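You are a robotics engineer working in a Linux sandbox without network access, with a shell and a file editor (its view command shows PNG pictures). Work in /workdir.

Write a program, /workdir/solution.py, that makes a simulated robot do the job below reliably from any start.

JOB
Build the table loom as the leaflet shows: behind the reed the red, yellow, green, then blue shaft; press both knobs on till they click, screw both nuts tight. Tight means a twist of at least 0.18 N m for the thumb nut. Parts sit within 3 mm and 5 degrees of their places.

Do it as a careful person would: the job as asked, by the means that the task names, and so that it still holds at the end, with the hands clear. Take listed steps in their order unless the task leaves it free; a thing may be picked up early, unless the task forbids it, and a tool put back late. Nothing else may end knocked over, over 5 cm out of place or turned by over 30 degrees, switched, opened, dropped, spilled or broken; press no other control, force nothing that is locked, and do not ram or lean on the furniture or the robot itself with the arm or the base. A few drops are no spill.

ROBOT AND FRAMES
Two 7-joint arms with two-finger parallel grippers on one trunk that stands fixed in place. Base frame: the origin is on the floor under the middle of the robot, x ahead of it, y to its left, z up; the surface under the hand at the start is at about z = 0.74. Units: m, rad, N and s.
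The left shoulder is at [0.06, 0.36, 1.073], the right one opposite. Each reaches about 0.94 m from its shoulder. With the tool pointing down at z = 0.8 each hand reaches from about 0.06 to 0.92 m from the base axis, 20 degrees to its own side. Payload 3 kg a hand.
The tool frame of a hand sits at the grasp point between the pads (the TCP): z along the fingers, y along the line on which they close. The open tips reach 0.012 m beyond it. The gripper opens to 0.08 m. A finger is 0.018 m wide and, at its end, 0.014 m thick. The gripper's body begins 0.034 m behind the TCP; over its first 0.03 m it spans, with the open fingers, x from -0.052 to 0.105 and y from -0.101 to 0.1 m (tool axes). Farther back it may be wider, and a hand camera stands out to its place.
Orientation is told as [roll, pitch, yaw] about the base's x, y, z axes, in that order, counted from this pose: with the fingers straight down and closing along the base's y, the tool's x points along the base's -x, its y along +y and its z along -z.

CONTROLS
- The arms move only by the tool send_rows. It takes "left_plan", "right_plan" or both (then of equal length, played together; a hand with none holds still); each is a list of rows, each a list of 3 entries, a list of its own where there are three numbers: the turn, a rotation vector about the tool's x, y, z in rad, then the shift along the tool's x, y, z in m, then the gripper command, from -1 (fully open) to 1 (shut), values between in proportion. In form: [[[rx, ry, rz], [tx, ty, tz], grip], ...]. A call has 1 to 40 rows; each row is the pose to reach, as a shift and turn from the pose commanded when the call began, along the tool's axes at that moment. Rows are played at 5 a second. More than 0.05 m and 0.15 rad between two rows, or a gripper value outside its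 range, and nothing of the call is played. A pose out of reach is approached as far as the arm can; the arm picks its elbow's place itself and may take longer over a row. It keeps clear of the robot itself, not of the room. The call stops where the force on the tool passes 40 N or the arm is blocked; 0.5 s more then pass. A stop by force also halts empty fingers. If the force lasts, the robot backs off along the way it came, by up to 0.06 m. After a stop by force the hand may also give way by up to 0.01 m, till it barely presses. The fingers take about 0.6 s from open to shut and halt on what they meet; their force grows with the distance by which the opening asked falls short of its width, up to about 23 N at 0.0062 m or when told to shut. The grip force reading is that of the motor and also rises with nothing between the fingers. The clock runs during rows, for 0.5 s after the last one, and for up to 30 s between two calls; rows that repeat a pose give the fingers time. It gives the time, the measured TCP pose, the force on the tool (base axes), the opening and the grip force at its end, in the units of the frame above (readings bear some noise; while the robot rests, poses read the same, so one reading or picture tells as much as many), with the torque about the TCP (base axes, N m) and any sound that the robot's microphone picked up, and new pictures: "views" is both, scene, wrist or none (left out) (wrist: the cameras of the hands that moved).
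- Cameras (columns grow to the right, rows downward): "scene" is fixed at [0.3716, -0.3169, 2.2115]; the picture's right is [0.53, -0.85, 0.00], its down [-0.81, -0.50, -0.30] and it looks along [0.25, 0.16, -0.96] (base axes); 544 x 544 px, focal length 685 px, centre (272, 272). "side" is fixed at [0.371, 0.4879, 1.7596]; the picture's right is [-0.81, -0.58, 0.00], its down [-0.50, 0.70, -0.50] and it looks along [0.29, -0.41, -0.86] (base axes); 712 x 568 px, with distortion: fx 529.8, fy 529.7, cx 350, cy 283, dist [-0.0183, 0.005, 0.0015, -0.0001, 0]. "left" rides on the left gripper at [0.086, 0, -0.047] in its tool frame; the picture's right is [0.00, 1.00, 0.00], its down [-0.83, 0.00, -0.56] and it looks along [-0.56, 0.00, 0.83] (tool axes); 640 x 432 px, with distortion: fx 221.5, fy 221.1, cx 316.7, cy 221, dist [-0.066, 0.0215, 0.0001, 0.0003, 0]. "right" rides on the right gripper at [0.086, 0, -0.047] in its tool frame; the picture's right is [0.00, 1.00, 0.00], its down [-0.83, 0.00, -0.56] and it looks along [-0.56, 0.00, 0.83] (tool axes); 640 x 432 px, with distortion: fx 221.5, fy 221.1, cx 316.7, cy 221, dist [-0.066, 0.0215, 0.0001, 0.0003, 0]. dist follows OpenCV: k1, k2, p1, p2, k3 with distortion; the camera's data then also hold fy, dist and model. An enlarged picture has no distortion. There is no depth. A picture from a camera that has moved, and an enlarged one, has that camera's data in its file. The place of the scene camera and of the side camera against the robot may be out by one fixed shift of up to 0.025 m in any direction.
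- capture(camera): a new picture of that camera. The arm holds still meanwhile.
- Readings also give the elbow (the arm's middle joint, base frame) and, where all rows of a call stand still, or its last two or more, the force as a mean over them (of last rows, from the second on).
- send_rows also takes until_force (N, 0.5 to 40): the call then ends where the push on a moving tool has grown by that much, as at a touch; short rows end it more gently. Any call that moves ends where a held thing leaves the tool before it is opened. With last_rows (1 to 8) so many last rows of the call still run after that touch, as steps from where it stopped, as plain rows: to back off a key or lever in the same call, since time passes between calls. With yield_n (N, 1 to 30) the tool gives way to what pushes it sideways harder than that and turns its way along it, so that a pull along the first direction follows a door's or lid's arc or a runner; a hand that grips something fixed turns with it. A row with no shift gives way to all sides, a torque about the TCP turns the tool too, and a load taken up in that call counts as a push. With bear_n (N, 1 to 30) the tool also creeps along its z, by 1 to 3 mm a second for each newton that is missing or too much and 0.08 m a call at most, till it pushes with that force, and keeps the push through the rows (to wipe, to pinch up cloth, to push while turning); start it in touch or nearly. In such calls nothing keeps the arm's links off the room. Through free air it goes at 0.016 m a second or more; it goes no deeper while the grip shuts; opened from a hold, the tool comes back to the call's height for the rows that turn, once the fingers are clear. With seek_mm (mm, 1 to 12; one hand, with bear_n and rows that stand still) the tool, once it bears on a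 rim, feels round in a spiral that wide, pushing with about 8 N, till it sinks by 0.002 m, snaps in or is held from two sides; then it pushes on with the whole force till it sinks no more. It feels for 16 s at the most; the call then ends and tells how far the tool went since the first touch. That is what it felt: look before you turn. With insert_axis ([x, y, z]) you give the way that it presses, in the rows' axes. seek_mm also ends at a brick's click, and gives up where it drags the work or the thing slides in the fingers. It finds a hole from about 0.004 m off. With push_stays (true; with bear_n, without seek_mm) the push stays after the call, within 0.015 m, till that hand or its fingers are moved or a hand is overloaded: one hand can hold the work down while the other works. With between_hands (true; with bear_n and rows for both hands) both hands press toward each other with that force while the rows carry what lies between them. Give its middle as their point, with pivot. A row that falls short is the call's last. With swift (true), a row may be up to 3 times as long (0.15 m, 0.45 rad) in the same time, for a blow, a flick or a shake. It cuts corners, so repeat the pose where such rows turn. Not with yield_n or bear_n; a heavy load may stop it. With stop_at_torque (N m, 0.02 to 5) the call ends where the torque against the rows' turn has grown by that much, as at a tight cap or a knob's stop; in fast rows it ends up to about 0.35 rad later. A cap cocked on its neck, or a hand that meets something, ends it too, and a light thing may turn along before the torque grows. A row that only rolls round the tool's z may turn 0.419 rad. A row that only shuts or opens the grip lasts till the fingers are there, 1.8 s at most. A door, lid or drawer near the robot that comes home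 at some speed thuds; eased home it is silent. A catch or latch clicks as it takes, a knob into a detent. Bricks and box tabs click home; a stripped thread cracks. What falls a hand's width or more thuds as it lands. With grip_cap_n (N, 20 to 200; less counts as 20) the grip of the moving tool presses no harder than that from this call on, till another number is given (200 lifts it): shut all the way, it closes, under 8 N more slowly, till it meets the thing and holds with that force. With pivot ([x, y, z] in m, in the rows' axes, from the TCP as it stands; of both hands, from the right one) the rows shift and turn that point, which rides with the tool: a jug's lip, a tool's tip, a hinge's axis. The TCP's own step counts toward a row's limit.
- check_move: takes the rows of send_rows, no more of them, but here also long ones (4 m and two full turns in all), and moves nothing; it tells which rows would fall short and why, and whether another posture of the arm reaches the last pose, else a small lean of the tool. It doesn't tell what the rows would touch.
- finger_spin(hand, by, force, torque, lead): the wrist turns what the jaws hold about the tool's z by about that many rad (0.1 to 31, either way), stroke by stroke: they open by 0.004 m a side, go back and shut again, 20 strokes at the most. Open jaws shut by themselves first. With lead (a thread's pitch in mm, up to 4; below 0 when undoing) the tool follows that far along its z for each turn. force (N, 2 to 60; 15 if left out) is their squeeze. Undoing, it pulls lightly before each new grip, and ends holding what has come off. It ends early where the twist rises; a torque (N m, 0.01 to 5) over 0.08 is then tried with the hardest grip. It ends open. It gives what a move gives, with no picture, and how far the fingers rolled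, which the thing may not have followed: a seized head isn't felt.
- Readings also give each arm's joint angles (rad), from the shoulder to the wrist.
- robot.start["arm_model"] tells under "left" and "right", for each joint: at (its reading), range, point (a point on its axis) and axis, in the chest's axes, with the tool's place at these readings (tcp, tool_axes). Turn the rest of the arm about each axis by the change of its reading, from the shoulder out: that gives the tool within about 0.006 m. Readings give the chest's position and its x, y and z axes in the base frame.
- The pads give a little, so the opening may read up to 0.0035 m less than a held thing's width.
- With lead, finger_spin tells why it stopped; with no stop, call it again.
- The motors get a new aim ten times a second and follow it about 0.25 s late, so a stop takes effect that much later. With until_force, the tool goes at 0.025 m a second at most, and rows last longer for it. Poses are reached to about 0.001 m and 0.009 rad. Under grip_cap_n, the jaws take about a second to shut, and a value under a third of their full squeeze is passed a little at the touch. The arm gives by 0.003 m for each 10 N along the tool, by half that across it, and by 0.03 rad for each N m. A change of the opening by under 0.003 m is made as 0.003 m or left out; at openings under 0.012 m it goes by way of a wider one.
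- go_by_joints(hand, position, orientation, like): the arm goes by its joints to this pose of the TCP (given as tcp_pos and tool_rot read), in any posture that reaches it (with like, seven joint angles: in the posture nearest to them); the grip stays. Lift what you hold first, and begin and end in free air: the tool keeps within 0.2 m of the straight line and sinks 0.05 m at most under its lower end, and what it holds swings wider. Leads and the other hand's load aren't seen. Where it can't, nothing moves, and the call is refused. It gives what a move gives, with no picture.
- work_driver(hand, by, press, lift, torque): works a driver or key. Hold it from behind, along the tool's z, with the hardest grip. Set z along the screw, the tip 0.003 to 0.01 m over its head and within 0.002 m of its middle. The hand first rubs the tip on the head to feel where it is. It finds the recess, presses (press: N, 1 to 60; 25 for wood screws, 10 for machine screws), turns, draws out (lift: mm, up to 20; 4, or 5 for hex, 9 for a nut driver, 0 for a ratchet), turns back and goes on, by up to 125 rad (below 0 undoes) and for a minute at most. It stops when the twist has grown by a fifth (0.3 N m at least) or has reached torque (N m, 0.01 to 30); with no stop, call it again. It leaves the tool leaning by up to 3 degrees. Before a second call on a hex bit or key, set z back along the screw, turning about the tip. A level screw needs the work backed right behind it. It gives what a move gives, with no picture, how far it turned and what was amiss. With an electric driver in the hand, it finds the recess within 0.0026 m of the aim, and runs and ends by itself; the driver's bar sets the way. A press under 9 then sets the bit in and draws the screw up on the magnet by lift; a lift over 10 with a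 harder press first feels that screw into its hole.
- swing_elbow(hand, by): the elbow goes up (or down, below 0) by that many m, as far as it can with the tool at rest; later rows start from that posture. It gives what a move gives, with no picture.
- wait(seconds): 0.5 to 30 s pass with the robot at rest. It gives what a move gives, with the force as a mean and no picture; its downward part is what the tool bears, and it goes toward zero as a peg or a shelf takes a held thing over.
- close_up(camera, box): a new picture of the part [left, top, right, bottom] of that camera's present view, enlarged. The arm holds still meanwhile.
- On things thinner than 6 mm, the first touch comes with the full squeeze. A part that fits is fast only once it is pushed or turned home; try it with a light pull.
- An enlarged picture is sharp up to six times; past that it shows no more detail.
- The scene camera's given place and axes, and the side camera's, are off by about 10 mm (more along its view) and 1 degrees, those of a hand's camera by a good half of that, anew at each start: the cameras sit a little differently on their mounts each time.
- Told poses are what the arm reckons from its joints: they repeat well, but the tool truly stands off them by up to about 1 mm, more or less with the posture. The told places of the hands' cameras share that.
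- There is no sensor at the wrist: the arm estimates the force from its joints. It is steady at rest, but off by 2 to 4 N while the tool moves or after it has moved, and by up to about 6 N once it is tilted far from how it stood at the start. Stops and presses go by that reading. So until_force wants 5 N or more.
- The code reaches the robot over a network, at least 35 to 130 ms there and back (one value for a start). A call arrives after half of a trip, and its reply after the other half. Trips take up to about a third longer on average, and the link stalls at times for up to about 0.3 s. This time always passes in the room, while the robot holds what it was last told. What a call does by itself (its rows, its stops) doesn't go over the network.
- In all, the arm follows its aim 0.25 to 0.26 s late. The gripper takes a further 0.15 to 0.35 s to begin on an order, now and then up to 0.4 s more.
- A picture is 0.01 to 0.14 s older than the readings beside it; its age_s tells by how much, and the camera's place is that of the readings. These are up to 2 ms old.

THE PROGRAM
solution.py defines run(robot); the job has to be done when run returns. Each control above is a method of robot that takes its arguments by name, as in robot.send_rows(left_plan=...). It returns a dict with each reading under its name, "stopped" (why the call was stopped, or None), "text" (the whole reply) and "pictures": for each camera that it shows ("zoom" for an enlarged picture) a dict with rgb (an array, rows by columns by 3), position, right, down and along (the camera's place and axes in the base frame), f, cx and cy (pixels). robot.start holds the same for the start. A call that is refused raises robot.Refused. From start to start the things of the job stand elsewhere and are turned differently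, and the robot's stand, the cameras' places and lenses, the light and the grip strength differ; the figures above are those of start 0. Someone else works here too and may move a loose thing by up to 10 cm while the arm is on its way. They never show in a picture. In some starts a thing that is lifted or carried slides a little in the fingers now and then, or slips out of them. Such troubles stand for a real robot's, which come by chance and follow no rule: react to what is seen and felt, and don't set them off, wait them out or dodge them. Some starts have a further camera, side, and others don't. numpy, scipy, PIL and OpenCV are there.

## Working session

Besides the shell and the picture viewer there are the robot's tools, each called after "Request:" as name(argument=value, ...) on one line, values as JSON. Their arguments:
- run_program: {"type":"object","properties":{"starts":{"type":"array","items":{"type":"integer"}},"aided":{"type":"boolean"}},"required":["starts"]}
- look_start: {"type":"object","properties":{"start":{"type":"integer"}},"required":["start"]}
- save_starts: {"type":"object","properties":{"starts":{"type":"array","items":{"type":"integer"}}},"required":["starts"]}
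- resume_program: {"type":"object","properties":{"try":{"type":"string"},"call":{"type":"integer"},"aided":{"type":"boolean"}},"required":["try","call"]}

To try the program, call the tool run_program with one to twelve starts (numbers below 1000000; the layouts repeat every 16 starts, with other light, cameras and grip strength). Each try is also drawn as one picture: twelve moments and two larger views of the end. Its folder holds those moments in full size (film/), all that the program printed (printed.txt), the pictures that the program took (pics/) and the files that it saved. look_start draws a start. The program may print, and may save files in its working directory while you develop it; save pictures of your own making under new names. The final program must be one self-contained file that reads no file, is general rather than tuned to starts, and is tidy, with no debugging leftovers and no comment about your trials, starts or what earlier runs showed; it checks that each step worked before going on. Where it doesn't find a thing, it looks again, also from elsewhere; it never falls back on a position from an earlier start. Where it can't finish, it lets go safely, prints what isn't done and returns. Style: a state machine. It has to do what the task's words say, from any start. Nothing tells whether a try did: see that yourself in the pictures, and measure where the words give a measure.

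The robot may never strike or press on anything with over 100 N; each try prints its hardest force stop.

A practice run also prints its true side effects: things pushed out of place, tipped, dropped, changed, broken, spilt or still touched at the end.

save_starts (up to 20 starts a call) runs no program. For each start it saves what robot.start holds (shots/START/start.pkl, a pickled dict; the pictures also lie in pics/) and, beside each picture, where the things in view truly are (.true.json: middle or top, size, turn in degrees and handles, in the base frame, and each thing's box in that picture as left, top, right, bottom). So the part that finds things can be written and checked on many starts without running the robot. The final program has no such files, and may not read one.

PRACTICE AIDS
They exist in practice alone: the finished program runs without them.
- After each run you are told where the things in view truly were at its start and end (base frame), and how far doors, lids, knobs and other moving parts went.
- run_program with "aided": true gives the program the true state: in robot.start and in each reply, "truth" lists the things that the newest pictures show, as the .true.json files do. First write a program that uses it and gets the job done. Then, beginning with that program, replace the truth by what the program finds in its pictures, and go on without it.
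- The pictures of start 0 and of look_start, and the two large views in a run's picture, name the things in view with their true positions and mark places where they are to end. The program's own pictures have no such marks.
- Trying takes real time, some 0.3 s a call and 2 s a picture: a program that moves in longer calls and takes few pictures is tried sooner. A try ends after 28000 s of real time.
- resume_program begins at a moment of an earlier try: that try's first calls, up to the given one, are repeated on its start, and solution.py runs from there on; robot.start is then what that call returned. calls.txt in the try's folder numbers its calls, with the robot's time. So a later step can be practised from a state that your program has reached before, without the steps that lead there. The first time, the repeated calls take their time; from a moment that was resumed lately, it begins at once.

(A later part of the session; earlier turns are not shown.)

```bash
cd /workdir && cat src/25_parts.py src/30_view.py
```

```text
# ---------------------------------------------------------------- the parts of the loom
# Each part has its origin under its middle, its length along x and its thickness along y.
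# The base has x to the weaver's right and y to the back.

def pair(make):
    return [make(-1), make(1)]


def about(middle, width):
    return middle - width / 2, middle + width / 2


SHAPES = {
    "base": Shape(
        [block(270, 324, (0, 26))],
        pair(lambda s: block(about(113 * s, 16.8), 300.8, (10, 26)))
        + pair(lambda s: block(about(87 * s, 22.8), about(14, 106.8), (10, 26)))
        + [block(170.8, about(-58, 8.8), (10, 26))],
        patches=[block(90.4, about(-143, 26.4), (26, 26))]),
    "side": Shape(
        [block(300, 16, (0, 100))],
        pair(lambda s: block(about(92 * s, 11.2), 16, (64, 100)))
        + pair(lambda s: block(about(132 * s, 17), 16, (90, 100)))),
    "beam": Shape([block(268, 16, (0, 26))], pair(lambda s: block(about(113 * s, 17), 16, (0, 6)))),
    "post": Shape(
        [block(106, 22, (0, 166))],
        [block(about(x, 7), (3.5, 11), (52, 166)) for x in (-36, -12, 12, 36)],
        [rod(2, (166, 194), 6, (0, -4, 0))]),
    "top": Shape([block(212, 44, (0, 16))], holes=pair(lambda s: rod(2, (0, 16), 7, (91 * s, 0, 0)))),
    "cap": Shape([block(190, 22, (0, 24))], [block(170.8, 8.8, (0, 10))]),
    "shaft": Shape([block(166, 6, (0, 105))], [block(141, 6, (11, 90))]),
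    "reed": Shape([block(170, 8, (0, 135))], [block(146, 8, (62, 121))]),
    "roller": Shape(rods=[rod(0, (-123, 141.5), 10), rod(0, (-103, 103), 26), rod(0, (-70, 70), 31)]),
    "knob": Shape(rods=[rod(2, (0, 8), 21.5), rod(2, (8.3, 20), 33), rod(2, (20, 22.2), 28)], plain=True),
    "nut": Shape(rods=[rod(2, (0, 6.6), 13.6), rod(2, (6.6, 14.5), 24.5), rod(2, (14.5, 16), 23.3)],
                 holes=[rod(2, (0, 16), 6.45)]),
}
# The fixed stand under a part as it is delivered, and the coloured piece of a part.
RACK = Shape([block(186, 50, (-5, 15))], [block(171, 9, (0, 15))])
CRADLE = Shape(pair(lambda s: block(about(112.5 * s, 12), 74, (-21, 7)))
               + pair(lambda s: block(213, about(37 * s, 16), (-21, -13))))
STANDS = {"shaft": RACK, "reed": RACK, "roller": CRADLE}
STUB = Shape(rods=[rod(2, (-2, 18.5), 10)])
MARKS = {"shaft": Shape([block(166, 6, (90, 105))], plain=True),
         "roller": Shape(rods=[rod(0, (-70, 70), 31)], plain=True)}


# ---------------------------------------------------------------- fitting solids to pictures

NARROWING = (0.0015, 0.0008, 0.0004, 0.0003)


class View:
    """An enlarged, undistorted picture with the pose of its camera."""

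    def __init__(self, picture, mount=None):
        self.rgb = np.asarray(picture["rgb"], np.float32)
        self.tone = cv2.GaussianBlur(np.sqrt(self.rgb + 8), (0, 0), 0.7)
        self.focal = float(picture["f"])
        self.centre = np.array([picture["cx"], picture["cy"]], float) - 0.5
        self.size = np.array(self.rgb.shape[1::-1])
        axes = np.array([picture["right"], picture["down"], picture["along"]], float).T
        self.told = shift(*picture["position"])
        self.told[:3, :3] = Rotation.from_matrix(axes).as_matrix()
        self.pose = self.told if mount is None else self.told @ mount
        self.own, self.load = [], []
        self.white = np.zeros(3)

    def pixel(self, seen):
        """Where points, given in the camera's frame, fall in the picture."""
        return seen[..., :2] / np.maximum(seen[..., 2:], 1e-3) * self.focal + self.centre

    def project(self, points):
        return self.pixel(apply(inverse(self.pose), points))

    def shows(self, pixels, margin=2):
        return np.all((pixels > margin) & (pixels < self.size - 1 - margin), -1)

    def sample(self, image, pixels):
        return cv2.remap(image, pixels.astype(np.float32), None, cv2.INTER_LINEAR, borderMode=cv2.BORDER_REPLICATE)

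    def hidden(self, points, others):
        """Which points are covered by the camera's own fingers, by what they hold or by other solids."""
        covered = np.zeros(len(points), bool)
        for shape, pose in list(others) + self.own + self.load:
            back = inverse(pose)
            covered |= shape.hides(apply(back, self.pose[:3, 3]), apply(back, points), 0.0007)
        return covered


class Sight:
    """The visible edges of one solid in one view, and the contrast across each of them."""

    def __init__(self, view, shape, pose, reach, others=()):
        self.view = view
        local = inverse(view.pose) @ pose
        eye = inverse(local)[:3, 3]
        points, tangents = shape.outline(eye)
        seen = apply(local, points)
        pixels = view.pixel(seen)
        run = view.pixel(apply(local, points + 0.001 * tangents)) - pixels
        scale = view.focal / np.maximum(seen[:, 2], 1e-3)
        good = (seen[:, 2] > 0.02) & view.shows(pixels, 4) & (np.linalg.norm(run, axis=1) > 0.00004 * scale)
        good[good] = ~shape.hides(eye, points[good])
        good[good] = ~view.hidden(apply(pose, points[good]), others)
        self.points, self.tangents, self.scale = points[good], tangents[good], scale[good]
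        run = unit(run[good])
        self.normals = run[:, ::-1] * [1, -1]
        self.start = np.sum(pixels[good] * self.normals, 1)
        self.count = int(good.sum())
        self.target, self.weight = self.start.copy(), np.zeros(self.count)
        if self.count:
            self.half = int(np.clip(reach * np.percentile(self.scale, 90), 3, 90)) + 2
            steps = np.arange(-self.half - 1, self.half + 2)
            line = pixels[good][:, None] + steps[:, None] * self.normals[:, None]
            tone = sum(view.sample(view.tone, line + k * run[:, None]) for k in (-1.5, 0, 1.5)) / 3
            self.slope = np.linalg.norm(tone[:, 2:] - tone[:, :-2], axis=2) * view.shows(line[:, 1:-1])
            rim = np.pad(self.slope, ((0, 0), (1, 1)), constant_values=np.inf)
            self.peaks = (self.slope >= rim[:, 2:]) & (self.slope > rim[:, :-2])
            self.strength = np.clip((self.slope - 0.15) / (self.slope + 0.5), 0, 1)

    def across(self, local):
        return np.sum(self.view.pixel(apply(local, self.points)) * self.normals, 1)

    def choose(self, local, width):
        """Takes for each edge point the clearest step in tone within about width of where it is expected."""
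        if not self.count:
            return
        expected = self.across(local) - self.start + self.half
        spread = np.maximum(width * self.scale, 1.0)[:, None]
        near = np.exp(-0.5 * ((np.arange(2 * self.half + 1) - expected[:, None]) / spread) ** 2)
        merit = self.strength * self.peaks * near
        rows, best = np.arange(self.count), np.clip(merit.argmax(1), 1, 2 * self.half - 1)
        before, top, after = (self.slope[rows, best + k] for k in (-1, 0, 1))
        fine = np.clip(0.5 * (before - after) / np.minimum(before - 2 * top + after, -1e-6), -0.5, 0.5)
        self.target = self.start + best + fine - self.half
        self.weight = self.strength[rows, best] * (merit[rows, best] > 0.02)

    def misses(self, local):
        """How far each edge point lies from its step, in units of the expected scatter."""
        return (self.across(local) - self.target) / np.hypot(0.4, 0.00015 * self.scale)

    def agreement(self, local):
        return (self.weight > 0.1) & (np.abs(self.misses(local)) < 2.5)


def agreed_share(sights, place, numbers):
    """The share of edge points that lie on a step in tone; the edges of each direction and end count alike."""
    agreed, counts = np.zeros((2, 6))
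    for k, sight in enumerate(sights):
        if sight.count:
            axis = np.abs(sight.tangents).argmax(1)
            group = 2 * axis + (axis > 0) * (sight.points[:, 0] > 0)
            agreed += np.bincount(group, sight.agreement(place(numbers, k)), 6)
            counts += np.bincount(group, minlength=6)
    return float(np.sum(agreed / (counts + 4)) / max(np.sum(counts / (counts + 4)), 1.5))


def solve(sights, place, spread, start=None, widths=NARROWING):
    """Robust least squares. place(numbers, k) is the solid's pose in the camera of sight k.

    spread tells how far each number is expected from zero. A width of None keeps the chosen steps.
    Returns the numbers and their standard errors.
    """
    spread = np.asarray(spread, float)
    free = np.flatnonzero(spread)
    numbers = np.zeros(len(spread)) if start is None else np.array(start, float)
    errors = spread.copy()
    used = [k for k, sight in enumerate(sights) if sight.count]
    if not used:
        return numbers, errors

    def misses(trial):
        return np.concatenate([sights[k].misses(place(trial, k)) for k in used])

    for width in widths:
        if width:
            for k in used:
                sights[k].choose(place(numbers, k), width)
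        weight = np.concatenate([sights[k].weight for k in used])
        limit = max(1.5, (width or 0.003) / 0.0004)
        now = misses(numbers)
        slopes = np.stack([(misses(numbers + 1e-6 * np.eye(len(spread))[j]) - now) / 1e-6 for j in free], 1)
        step = np.zeros(len(free))
        for _ in range(5):
            trust = 0.1 * weight / (1 + ((now + slopes @ step) / limit) ** 2) ** 2
            normal = (slopes.T * trust) @ slopes + np.diag(spread[free] ** -2.0)
            step = -np.linalg.solve(normal, (slopes.T * trust) @ now + numbers[free] / spread[free] ** 2)
        numbers[free] += step
        errors[free] = np.sqrt(np.diag(np.linalg.inv(normal)))
    return numbers, errors


def scan(sights, place, ranges):
    """Tries a grid of numbers (ranges: the values of each) and returns those under which the edges fit best."""
    grid = np.array(list(itertools.product(*ranges)), float)
    score = np.zeros(len(grid))
    for k, sight in enumerate(sights):
        if not sight.count:
            continue
        some = slice(None, None, 1 + sight.count // 350)
        zero = sight.across(place(np.zeros(len(ranges)), k))
        slopes = np.stack([(sight.across(place(1e-5 * e, k)) - zero) / 1e-5 for e in np.eye(len(ranges))])
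        blur = max(0.8, 0.0005 * np.median(sight.scale))
        merit = (sight.strength * sight.peaks)[some].astype(np.float32)
        merit = np.minimum(cv2.GaussianBlur(merit, (0, 1), blur) * blur * 2.5, 0.8)
        merit[:, [0, -1]] = 0
        index = (grid @ slopes[:, some] + (zero - sight.start)[some] + sight.half + 0.5).astype(np.int32)
        score += merit[np.arange(len(merit)), np.clip(index, 0, 2 * sight.half)].sum(1) * some.step
    return grid[score.argmax()]


def settle(views, shape, pose, spread, others=(), pivot=(0, 0, 0)):
    """Fits a solid that may have shifted and turned about pivot by as much as spread tells, axis by axis.

    Returns its pose and how well its edges agree.
    """
    there, back = pose @ shift(*pivot), inverse(shift(*pivot))
    seen_from = [inverse(view.pose) @ there for view in views]

    def place(numbers, k):
        return seen_from[k] @ twist(numbers) @ back

    extent = np.abs(shape.corners - pivot).max(0)
    spans = spread * np.r_[1, 1, 1, np.maximum(np.roll(extent, 1), np.roll(extent, 2))]
    steps = np.where((spans >= np.sort(spans)[-3]) & (spans > 0.0012), np.minimum(np.ceil(spans / 0.0007), 8), 0)
    ranges = [np.arange(-count, count + 1) * most / max(count, 1) for count, most in zip(steps, spread)]
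    numbers = scan([Sight(view, shape, pose, 1.8 * spans.max(), others) for view in views], place, ranges)
    sights = [Sight(view, shape, there @ twist(numbers) @ back, 0.004, others) for view in views]
    numbers, _ = solve(sights, place, spread, numbers, np.minimum(NARROWING, max(spread[:3])))
    return there @ twist(numbers) @ back, agreed_share(sights, place, numbers)


def standing(shape, play):
    """The spread of a solid that stands on the table within play of where it is expected."""
    lever = np.abs(shape.bounds[:, :2]).max()
    return np.array([play, play, 0.001, 0.002, 0.002, min(0.05, 0.7 * play / lever) * (lever > 0.02)])


def calibrate(views, shape, mount, pose):
    """Refines how a hand's camera sits on its mount, from several views of one solid. Returns mount, pose, merit."""
    sights = []
    for view in views:
        view.pose = view.told @ mount
        local = inverse(view.pose) @ pose

        def alone(numbers, _):
            return local @ twist(numbers)

        across, rise, yaws = np.arange(-18, 18.1, 1.2) * MM, np.arange(-12, 13, 3) * MM, np.arange(-3, 4) * 0.5 * DEG
        numbers = scan([Sight(view, shape, pose, 0.03)], alone, [across, across, rise, [0], [0], yaws])
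        for _ in range(2):
            sight = Sight(view, shape, pose @ twist(numbers), 0.005)
            numbers, _ = solve([sight], alone, [0.01] * 3 + [0.02] * 3, numbers, (0.003, 0.002, 0.001, 0.0005))
        sights.append(sight)

    def place(numbers, k):
        return inverse(views[k].pose @ twist(numbers[:6])) @ pose @ twist(numbers[6:])

    spread = [0.006] * 3 + [0.01] * 3 + [0.01, 0.01, 0.0005, 0.0005, 0.0005, 0.02]
    numbers, _ = solve(sights, place, spread, widths=(None, None, None, 0.001, 0.0005, 0.0003))
    worst = min(sight.agreement(place(numbers, k)).mean() if sight.count else 0 for k, sight in enumerate(sights))
    return mount @ twist(numbers[:6]), pose @ twist(numbers[6:]), worst
```

```bash
cd /workdir && cat src/35_find.py src/40_arm.py
```

```text
# ---------------------------------------------------------------- finding the parts

TABLE_Z = 0.74
FARTHEST = 1.0
GRAIN = 0.002
# Colours as warmth, greenness and lightness against the table top, with their scatter.
PAINTS = {
    "table": ((0.0, 0.0, -0.05), (0.10, 0.05, 0.30)),
    "pine": ((0.68, 0.07, 0.43), (0.30, 0.10, 0.27)),
    "cherry": ((1.08, -0.01, 0.10), (0.25, 0.10, 0.27)),
    "walnut": ((0.88, -0.03, -0.16), (0.25, 0.10, 0.27)),
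    "cream": ((0.37, 0.02, 0.60), (0.15, 0.08, 0.22)),
    "black": ((0.26, -0.02, -0.30), (0.07, 0.05, 0.40)),
    "brass": ((1.05, 0.20, 0.15), (0.40, 0.11, 0.50)),
    "red": ((1.20, -0.40, -0.15), (0.35, 0.15, 0.35)),
    "yellow": ((1.25, 0.36, 0.30), (0.35, 0.12, 0.35)),
    "green": ((0.30, 0.40, -0.13), (0.25, 0.15, 0.35)),
    "blue": ((-0.55, -0.16, -0.10), (0.20, 0.10, 0.35)),
}


class Kind:
    """A sort of part: its solid, its colour, and the face (in mm) that it shows from above."""

    def __init__(self, shape, paint, face, rest=0, count=1, flips=False):
        self.shape, self.paint, self.count, self.flips = SHAPES[shape], paint, count, flips
        self.form = shape
        self.rest = TABLE_Z + rest * MM
        length, width, self.height = np.array(face) * MM
        self.round = length == width
        if self.round:
            angle = np.linspace(0, 2 * np.pi, 20, endpoint=False)
            self.normals = np.c_[np.cos(angle), np.sin(angle)]
            self.rim, self.weights = self.normals * length / 2, np.full(20, 1.5 / 20)
            self.inside, self.beyond = self.rim * 0.68, self.rim + self.normals * 0.009
        else:
            sides = [(x * length, s * width / 2) for s in (-1, 1) for x in np.linspace(-0.47, 0.47, 14)]
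            ends = [(s * length / 2, y * width) for s in (-1, 1) for y in (-0.25, 0, 0.25)]
            self.rim, self.normals = np.array(sides + ends), np.array([(0, 1)] * 28 + [(1, 0)] * 6)
            self.weights = np.array([1 / 28] * 28 + [0.5 / 6] * 6)
            aside = max(0.2 * width, width / 2 - 0.045)
            self.inside = np.array([(x * length, s * aside) for x in np.linspace(-0.46, 0.46, 12) for s in (-1, 1)])
            self.beyond = np.array([(s * (length / 2 + 0.008), 0) for s in (-1, 1)])
        self.margin = np.abs(self.rim).max() * 1.5 + 0.012


SHAFT_ORDER = ("red", "yellow", "green", "blue")
KINDS = {
    "base": Kind("base", "walnut", (270, 324, 26), flips=True),
    "side": Kind("side", "pine", (300, 16, 100), count=2),
    "post": Kind("post", "pine", (106, 22, 166), count=2, flips=True),
    "reed": Kind("reed", "pine", (170, 8, 135), rest=5),
    **{paint + " shaft": Kind("shaft", paint, (166, 6, 105), rest=5) for paint in SHAFT_ORDER},
    "cloth roller": Kind("roller", "blue", (140, 31, 0), rest=21, flips=True),
    "warp roller": Kind("roller", "cream", (140, 31, 0), rest=21, flips=True),
    "beam": Kind("beam", "cherry", (268, 16, 26), count=2),
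    "castle top": Kind("top", "cherry", (212, 44, 16)),
    "reed cap": Kind("cap", "cherry", (190, 22, 24)),
    "knob": Kind("knob", "black", (33, 33, 23), count=2),
    "nut": Kind("nut", "brass", (25.4, 25.4, 16), count=2),
}


def colours(rgb):
    log = np.log(rgb + 6)
    return np.stack([log[..., 0] - log[..., 2], log[..., 1] - (log[..., 0] + log[..., 2]) / 2, log.mean(-1)], -1)


def likeness(view, paint, rgb):
    middle, scatter = np.array(PAINTS[paint])
    return np.exp(-0.5 * np.sum(((colours(rgb) - view.white - middle) / scatter) ** 2, -1))


def plan_view(view, image, bounds, z, grain=GRAIN):
    """The picture laid on a level plane; rows run along x and columns along y. Also tells what is covered."""
    xs, ys = (np.arange(low, high, grain) for low, high in np.transpose(bounds))
    pixels = view.project(np.stack(np.meshgrid(xs, ys, [z], indexing="ij"), -1)[:, :, 0])
    return view.sample(image, np.clip(pixels, -9, 9999)), view.shows(pixels)


def bare(views, bounds, z, grain=GRAIN):
    """Where some picture looks through the level z onto the bare table."""
    maps = []
    for view in views:
        table = cv2.erode((likeness(view, "table", view.tone ** 2 - 8) > 0.3).astype(np.uint8), np.ones((5, 5)))
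        table, covered = plan_view(view, table, bounds, z, grain)
        maps.append((table > 0) & covered)
    return np.any(maps, 0)


def propose(view, kind, wide, room, most=4):
    """Upright poses at which the picture shows something like the kind's top face, within the room of a map."""
    tone, covered = plan_view(view, view.tone, wide, kind.rest + kind.height)
    paint = np.minimum(1.6 * likeness(view, kind.paint, tone ** 2 - 8), 1) * covered * room - 0.5 * ~room
    tone = cv2.GaussianBlur(tone, (0, 0), 0.6)
    slopes = np.stack(np.gradient(tone, axis=(0, 1)), -1) * covered[..., None, None]
    seeds = cv2.dilate((paint > 0.3).astype(np.uint8), np.ones((7, 7) if kind.round else (1, 1)))
    rim = int(kind.margin / GRAIN)
    seeds = np.argwhere(seeds[rim:-rim, rim:-rim]) + rim
    if not len(seeds):
        return []
    yaws = np.zeros(1) if kind.round else np.arange(0, np.pi, min(0.06, 0.003 / np.abs(kind.rim).max()))
    turns = np.array([[np.cos(yaws), np.sin(yaws)], [-np.sin(yaws), np.cos(yaws)]]).transpose(2, 0, 1)
    columns = paint.shape[1]

    def offsets(points):
        return np.rint(points @ turns / GRAIN).astype(int) @ [columns, 1]

    spots, paint = seeds @ [columns, 1], paint.ravel().astype(np.float32)
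    rough = sum(paint[spots[:, None] + column] for column in offsets(kind.inside[::3]).T).ravel()
    keep = np.argpartition(-rough, min(len(rough) - 1, 30000))[:30000]
    spot, yaw = spots[keep // len(yaws), None], keep % len(yaws)
    step = slopes.reshape(-1, 3, 2)[spot + offsets(kind.rim)[yaw]]
    step = np.linalg.norm(np.einsum("npcd,npd->npc", step, (kind.normals @ turns)[yaw]), axis=2)
    score = paint[spot + offsets(kind.inside)[yaw]].mean(1) - 0.5 * paint[spot + offsets(kind.beyond)[yaw]].clip(0).mean(1)
    score = score + step / (step + 0.5) @ kind.weights
    places = wide[0] + seeds[keep // len(yaws)] * GRAIN
    found = []
    while len(found) < most and score.max() > 0.6:
        best = score.argmax()
        found.append((score[best], upright(*places[best], kind.rest, yaws[yaw[best]])))
        score[np.linalg.norm(places - places[best], axis=1) < 0.012] = 0
    return found


def tinted(view, paint):
    """The view with no other steps in tone than those at the border of a paint."""
    mask = copy.copy(view)
    mask.tone = np.dstack([2 * np.minimum(5 * likeness(view, paint, view.tone ** 2 - 8), 1)] * 3).astype(np.float32)
    return mask


def spots(view, kind, pose, flat, others):
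    """The colours that a view shows at points on the level of a part's top face; covered ones are left out."""
    points = apply(pose, np.c_[flat, np.full(len(flat), kind.height)])
    pixels = view.project(points)
    seen = view.shows(pixels) & ~view.hidden(points, others)
    return view.sample(view.rgb, pixels[None])[0, seen]


def painted(view, kind, pose, others=()):
    """How much of a part's top face is in view at pose, and how well that has its colour and ends where it should."""
    inside = spots(view, kind, pose, kind.inside, others)
    if not len(inside):
        return 0.0, 0.0
    match = np.minimum(5 * likeness(view, kind.paint, inside), 1).mean()
    if kind.round:
        beyond = spots(view, kind, pose, kind.beyond, list(others) + [(kind.shape, pose)])
        contrast = np.linalg.norm(colours(beyond) - np.median(colours(inside), 0), axis=1)
        match *= (np.minimum(contrast / 0.25, 1) ** 2).mean() if len(beyond) else 0.5
    if kind.form == "roller":
        long_end = spots(view, kind, pose, [(0.132, y) for y in np.linspace(-0.008, 0.008, 17)], others)
        match *= np.clip(np.ptp(colours(long_end)[:, 2]) / 0.5, 0.6, 1) if len(long_end) else 0.8
    return len(inside) / len(kind.inside), match


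def locate(views, kind, pose, others=(), play=0.005):
    """Fits a part, by its coloured piece first if it has one. Returns its pose and a merit from 0 to 1."""
    shares = []
    if kind.form in MARKS:
        mark = MARKS[kind.form]
        pose, agreed = settle([tinted(view, kind.paint) for view in views], mark, pose, standing(mark, play), others)
        play, shares = min(play, 0.002), [agreed]
    pose, agreed = settle(views, kind.shape, pose, standing(kind.shape, play), others)
    return pose, np.mean(shares + [agreed]) * max(painted(view, kind, pose, others) for view in views)[1]


def weigh(views, kind, pose, others):
    """Fits a proposal in the two views that show it best. Returns its merit, from 0 to 1, and its pose."""
    def worth(view):
        sight_line = pose[:3, 3] - view.pose[:3, 3]
        return painted(view, kind, pose, others)[0] ** 2 * view.focal * -sight_line[2] / (sight_line @ sight_line)

    worths = np.array([worth(view) for view in views])
    chosen = [views[k] for k in np.argsort(-worths)[:2] if worths[k] > 0.4 * worths.max()]
    best = 0.0, pose
    for flip in (0, np.pi)[:1 + kind.flips]:
        fits = [locate([view], kind, pose @ turn(z=flip), others, 0.008) for view in chosen]
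        merits = [merit * min(1, 0.4 + painted(view, kind, at, others)[0]) for view, (at, merit) in zip(chosen, fits)]
        if merits and np.mean(merits) > best[0]:
            best = np.mean(merits), fits[int(np.argmax(merits))][0]
    return best


def footprint(shape, pose, origin, grain=GRAIN):
    """The outline of a solid from above, in the cells of a plan view."""
    return cv2.convexHull(np.rint((apply(pose, shape.corners)[:, 1::-1] - origin[::-1]) / grain).astype(np.int32))


def candidates(views, kind, bounds, others=()):
    """All likely poses of a kind with their merits, best first."""
    wide = np.array(bounds) + [[-kind.margin], [kind.margin]]
    levels = {"post": (0.05, 0.5, 0.95), "side": (0.1, 0.6)}.get(kind.form, (0.95,))
    room = np.ones(plan_view(views[0], views[0].tone, wide, 0)[1].shape, np.uint8)
    for level in levels:
        room[bare(views, wide, kind.rest + level * kind.height)] = 0
    for shape, pose in others:
        if shape is not STANDS.get(kind.form):
            cv2.fillConvexPoly(room, footprint(shape, pose, wide[0]), 0)
    proposals = sorted((p for view in views for p in propose(view, kind, wide, room > 0)), key=lambda p: -p[0])
    tried = []
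    for _, pose in proposals:
        if len(tried) < 3 + 2 * kind.count and all(apart(pose, known)[0] > 0.008 for known in tried):
            tried.append(pose)
    return sorted((weigh(views, kind, pose, others) for pose in tried), key=lambda c: -c[0])


def rough_place(views, kind, bounds):
    """Where the views on the whole put a large part, however their cameras sit; None if they show none."""
    wide = np.array(bounds) + [[-kind.margin], [kind.margin]]
    room = np.ones(plan_view(views[0], views[0].tone, wide, 0)[1].shape, bool)
    found = sorted((p for view in views for p in propose(view, kind, wide, room, 1)), key=lambda p: -p[0])
    if not found:
        return None
    best = found[0][1]
    alike = np.array([(*pose[:2, 3], wrap(yaw_of(pose) - yaw_of(best), np.pi)) for _, pose in found])
    x, y, yaw = alike[np.all(np.abs(alike - alike[0]) < (0.03, 0.03, 0.06), 1)].mean(0)
    return upright(x, y, kind.rest, yaw_of(best) + yaw)


def table_white(view):
    """The colour of the table top, which is the bluest large thing under the camera."""
    below = view.pose[:2, 3]
    rgb, covered = plan_view(view, view.rgb, [below + (0.03, -0.45), below + (0.45, 0.45)], TABLE_Z, 0.01)
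    found = colours(rgb[covered])
    return np.median(found[found[:, 0] < np.percentile(found[:, 0], 40)], 0)


def table_bounds(views):
    """The near and far corner of the table top, as far as the hands can work on it."""
    area, grain = np.array([(0.2, -1.3), (FARTHEST, 1.3)]), 0.004
    top = cv2.morphologyEx(bare(views, area, TABLE_Z, grain).astype(np.uint8), cv2.MORPH_OPEN, np.ones((3, 3)))
    _, labels, sizes, _ = cv2.connectedComponentsWithStats(cv2.dilate(top, np.ones((9, 9))))
    top = (top > 0) & (labels == 1 + sizes[1:, cv2.CC_STAT_AREA].argmax())
    front = int(np.median(top.argmax(0)[top.any(0)]))
    strip = np.flatnonzero(top[front:front + 25].mean(0) > 0.4)
    return area[0] + grain * np.array([(front, strip[0]), (np.flatnonzero(top.any(1))[-1], strip[-1])])


# ---------------------------------------------------------------- the arms

FINGERS_DOWN = np.diag([-1.0, 1.0, -1.0, 1.0])
FULL_OPEN = 0.08
SHUT = 0.0
WRIST_BACK, WRIST_ASIDE, WRIST_REACH = 0.207, 0.088, 0.715
UPPER_ARM, FOREARM = 0.327, 0.393
FINGER = [(18, 13.5, (-6, 12)), (19, 17, (-11, -6)), (20, 21, (-18, -11)), (22, 26, (-34, -18))]
HAND_BODY = [
    block(40, 202, (-107, -34)), block((-52, 0), 36, (-85, -45)), block((72, 112), 30, (-86, -49)),
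    block((0, 90), 20, (-110, -70)), block(96, 96, (-170, -107)), block(130, 130, (-270, -150))]


class Setback(Exception):
    """A step did not work out; the state machine may try it again."""


def finger_boxes(opening):
    gap = opening / 2 / MM
    return [block(wide, (s * gap, s * (gap + thick)), span) for s in (-1, 1) for wide, thick, span in FINGER]


def hand_boxes(opening):
    return np.array(finger_boxes(opening) + HAND_BODY)


def tool_at(point, yaw=0.0, tilt=0.0):
    """Fingers down, turned by yaw; a positive tilt leans them towards the camera's side."""
    return upright(*point, yaw) @ FINGERS_DOWN @ turn(y=tilt)


class Arm:
    """One arm with its gripper and camera."""

    def __init__(self, robot, name):
        self.robot, self.name = robot, name
        self.sign = 1 if name == "left" else -1
        start = robot.start
        self.shoulder = np.array(start["chest position"]) + start["arm_model"][name]["point"][1]
        self.told = ""
        self.read(start)
        self.aim = self.pose
        self.opening = FULL_OPEN
        picture = start["pictures"][name]
        self.frame = np.array(picture["rgb"].shape[1::-1], float)
        self.optics = picture["f"], np.array([picture["cx"], picture["cy"]]), picture.get("dist", (0, 0))
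        self.lens = inverse(self.pose) @ View(picture).told
        self.mount, self.white = np.eye(4), np.zeros(3)
        self.home = tool_at((0.36, 0.5 * self.sign, 1.1))
        self.load, self.held, self.other = None, None, None
        self.shunned = []

    def read(self, reply):
        name = self.name
        self.pose = shift(*reply[name + "_tcp_pos"])
        self.pose[:3, :3] = Rotation.from_euler("xyz", reply[name + "_tool_rot"]).as_matrix()
        self.pose = self.pose @ FINGERS_DOWN
        self.force = np.array(reply[name + "_ft_force"])
        self.torque = np.array(reply[name + "_wrist_torque"])
        self.width = reply[name + "_gripper_width"]
        self.told += reply["text"]
        return reply

    @property
    def point(self):
        return self.pose[:3, 3]

    @property
    def bereft(self):
        """Whether the fingers have lost their load."""
        return bool(self.load) and self.width < 0.5 * self.load.grasp.width

    def slack(self, pose):
        """How far a tool pose lies inside the arm's reach."""
        span = pose[:3, 3] - WRIST_BACK * pose[:3, 2] - self.shoulder
        along = span @ pose[:3, 2]
        return WRIST_REACH - np.hypot(np.sqrt(span @ span - along ** 2) - WRIST_ASIDE, along)

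    def limb(self, pose):
        """Boxes round the wrist and the forearm, with the elbow up, and the pose of their frame."""
        x, y, _ = apply(inverse(pose), self.shoulder)
        frame = pose @ turn(z=np.arctan2(y, x))
        wrist = np.array([WRIST_ASIDE, 0, -WRIST_BACK])
        span = self.shoulder - apply(frame, wrist)
        length, ahead = np.linalg.norm(span), unit(span)
        along = min(FOREARM, (length ** 2 + FOREARM ** 2 - UPPER_ARM ** 2) / (2 * length))
        to_elbow = along * ahead + np.sqrt(FOREARM ** 2 - along ** 2) * unit(UP - ahead * ahead[2])
        middles = wrist + np.outer([0, 0.25, 0.5], to_elbow @ frame[:3, :3])
        return middles[:, None] + block(100, 150, 100), frame

    def drawn_in(self, pose):
        """The pose itself or, if that is out of reach, the first one in reach on the way to the shoulder."""
        inward = unit((self.shoulder - pose[:3, 3]) * (1 - UP))
        for _ in range(8):
            pose = shift(*inward * max(0.0, -self.slack(pose))) @ pose
        return pose

    def winding(self, pose):
        """How far the last joint stands from the middle of its range, and the yaw unwound to suit."""
        span = pose[:3, 3] - WRIST_BACK * pose[:3, 2] - self.shoulder
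        middle = np.arctan2(span[1], span[0]) - self.sign * 45 * DEG
        wound = wrap(np.arctan2(-pose[0, 1], pose[1, 1]) - middle)
        return wound, middle + wound

    def between(self, a, b, step=0.04, swing=0.13):
        """Poses on the straight way from a to b, which yaw the way round that the wrist allows."""
        yaws = [self.winding(pose)[1] for pose in (a, b)]
        if apart(a, b)[1] < 30 * DEG:
            yaws[1] = yaws[0] + wrap(yaws[1] - yaws[0])
        leans = [turn(z=-yaw) @ pose for yaw, pose in zip(yaws, (a, b))]
        angle = np.hypot(yaws[1] - yaws[0], apart(*leans)[1])
        count = max(1, int(np.ceil(max(apart(a, b)[0] / step, angle / swing))))
        poses = []
        for share in np.arange(1, count + 1) / count:
            pose = turn(z=yaws[0] + share * (yaws[1] - yaws[0])) @ blend(*leans, share)
            pose[:3, 3] = a[:3, 3] + share * (b[:3, 3] - a[:3, 3])
            poses.append(pose)
        return poses

    def through(self, start, goals, **pace):
        return [pose for a, b in zip([start] + list(goals), goals) for pose in self.between(a, b, **pace)]

    def plan(self, poses):
        steps = [untwist(inverse(self.aim) @ pose) for pose in poses]
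        grip = float(np.clip(1 - 2 * self.opening / FULL_OPEN, -1, 1))
        return {self.name + "_plan": [[s[3:].tolist(), s[:3].tolist(), grip] for s in steps]}

    def play(self, poses, **options):
        """Sends poses as rows, counted from the last aim. Returns why the arm stopped, or None."""
        while poses:
            count = 1
            while count < min(40, len(poses)) and apart(self.aim, poses[count])[1] < 2.7:
                count += 1
            reply = self.read(self.robot.send_rows(**self.plan(poses[:count]), **options))
            self.other.read(reply)
            self.aim, poses = self.pose if reply["stopped"] else poses[count - 1], poses[count:]
            if self.bereft:
                raise Setback(f"the {self.load.name} has slipped out of the fingers")
            if "limit" in (reply["stopped"] or ""):
                raise Setback(f"the {self.name} hand has run into something")
            if reply["stopped"]:
                return reply["stopped"]
        return None

    def go(self, *goals, step=0.04, **options):
        """Moves through free air, taking out the error that the last move left."""
        self.aim = self.pose
        poses = self.through(self.pose, goals, step=step)
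        stopped = self.play(poses + poses[-1:], **options)
        if not stopped and 0.002 < apart(self.pose, goals[-1])[0] < 0.03:
            self.aim = self.pose
            stopped = self.play([goals[-1]] * 2, **options)
        return stopped

    def centre(self, point, goal):
        """Shifts the tool until a point that rides with it lies on the z axis of goal, as nearly as the arm steps."""
        for _ in range(4):
            off = apply(inverse(goal) @ self.pose, point)[:2]
            if np.abs(off).max() < 0.0005:
                return
            self.play([shift(*goal[:3, :2] @ (-off * (np.abs(off) > 0.0003))) @ self.aim])

    def close_in(self, goal, force=10):
        """Goes the last way to a pose slowly. Returns why it stopped short, or None."""
        return self.play(self.between(self.aim, goal, step=0.005) + [goal], until_force=force)

    def jaws(self, opening, **options):
        self.opening = opening
        self.play([self.aim] * 2, **options)

    def spin(self, angle, pitch, torque):
        """Turns what lies between the fingers. Returns how far they rolled and whether the twist stopped them."""
        reply = self.read(self.robot.finger_spin(hand=self.name, by=angle, lead=pitch / MM, torque=torque))
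        self.aim, self.opening = self.pose, self.width
        return reply["fingers rolled"], "twist" in (reply["stopped"] or "")

    def unwind(self):
        """Goes home by the joints, into the posture that the arm had at the start."""
        angles = Rotation.from_matrix((self.home @ FINGERS_DOWN)[:3, :3]).as_euler("xyz")
        self.read(self.robot.go_by_joints(hand=self.name, position=self.home[:3, 3].tolist(), orientation=angles.tolist(),
                                          like=self.robot.start[self.name + "_joint angles"]))
        self.aim = self.pose

    def look(self, points, most=5.0):
        """An enlarged picture that holds the points as far as the camera sees them."""
        focal, centre, bend = self.optics
        seen = apply(inverse(self.pose @ self.lens @ self.mount), np.asarray(points))
        rays = np.clip(seen[:, :2] / np.maximum(seen[:, 2:], 0.01), -1.6, 1.6)
        square = np.sum(rays ** 2, 1, keepdims=True)
        pixels = rays * (1 + bend[0] * square + bend[1] * square ** 2) * focal + centre
        low, high = np.clip([pixels.min(0) - 8, pixels.max(0) + 8], 0, self.frame)
        half = self.frame / 2 * np.clip(np.max((high - low) / self.frame), 1 / most, 1)
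        middle = np.clip((low + high) / 2, half, self.frame - half)
        reply = self.robot.close_up(camera=self.name, box=np.r_[middle - half, middle + half].tolist())
        view = View(reply["pictures"]["zoom"], self.mount)
        view.white = self.white
        view.own = [(Shape(finger_boxes(self.width) + HAND_BODY[:1]), self.pose)]
        if self.load:
            view.load = [(self.load.shape, self.pose @ self.held)]
        return view
```

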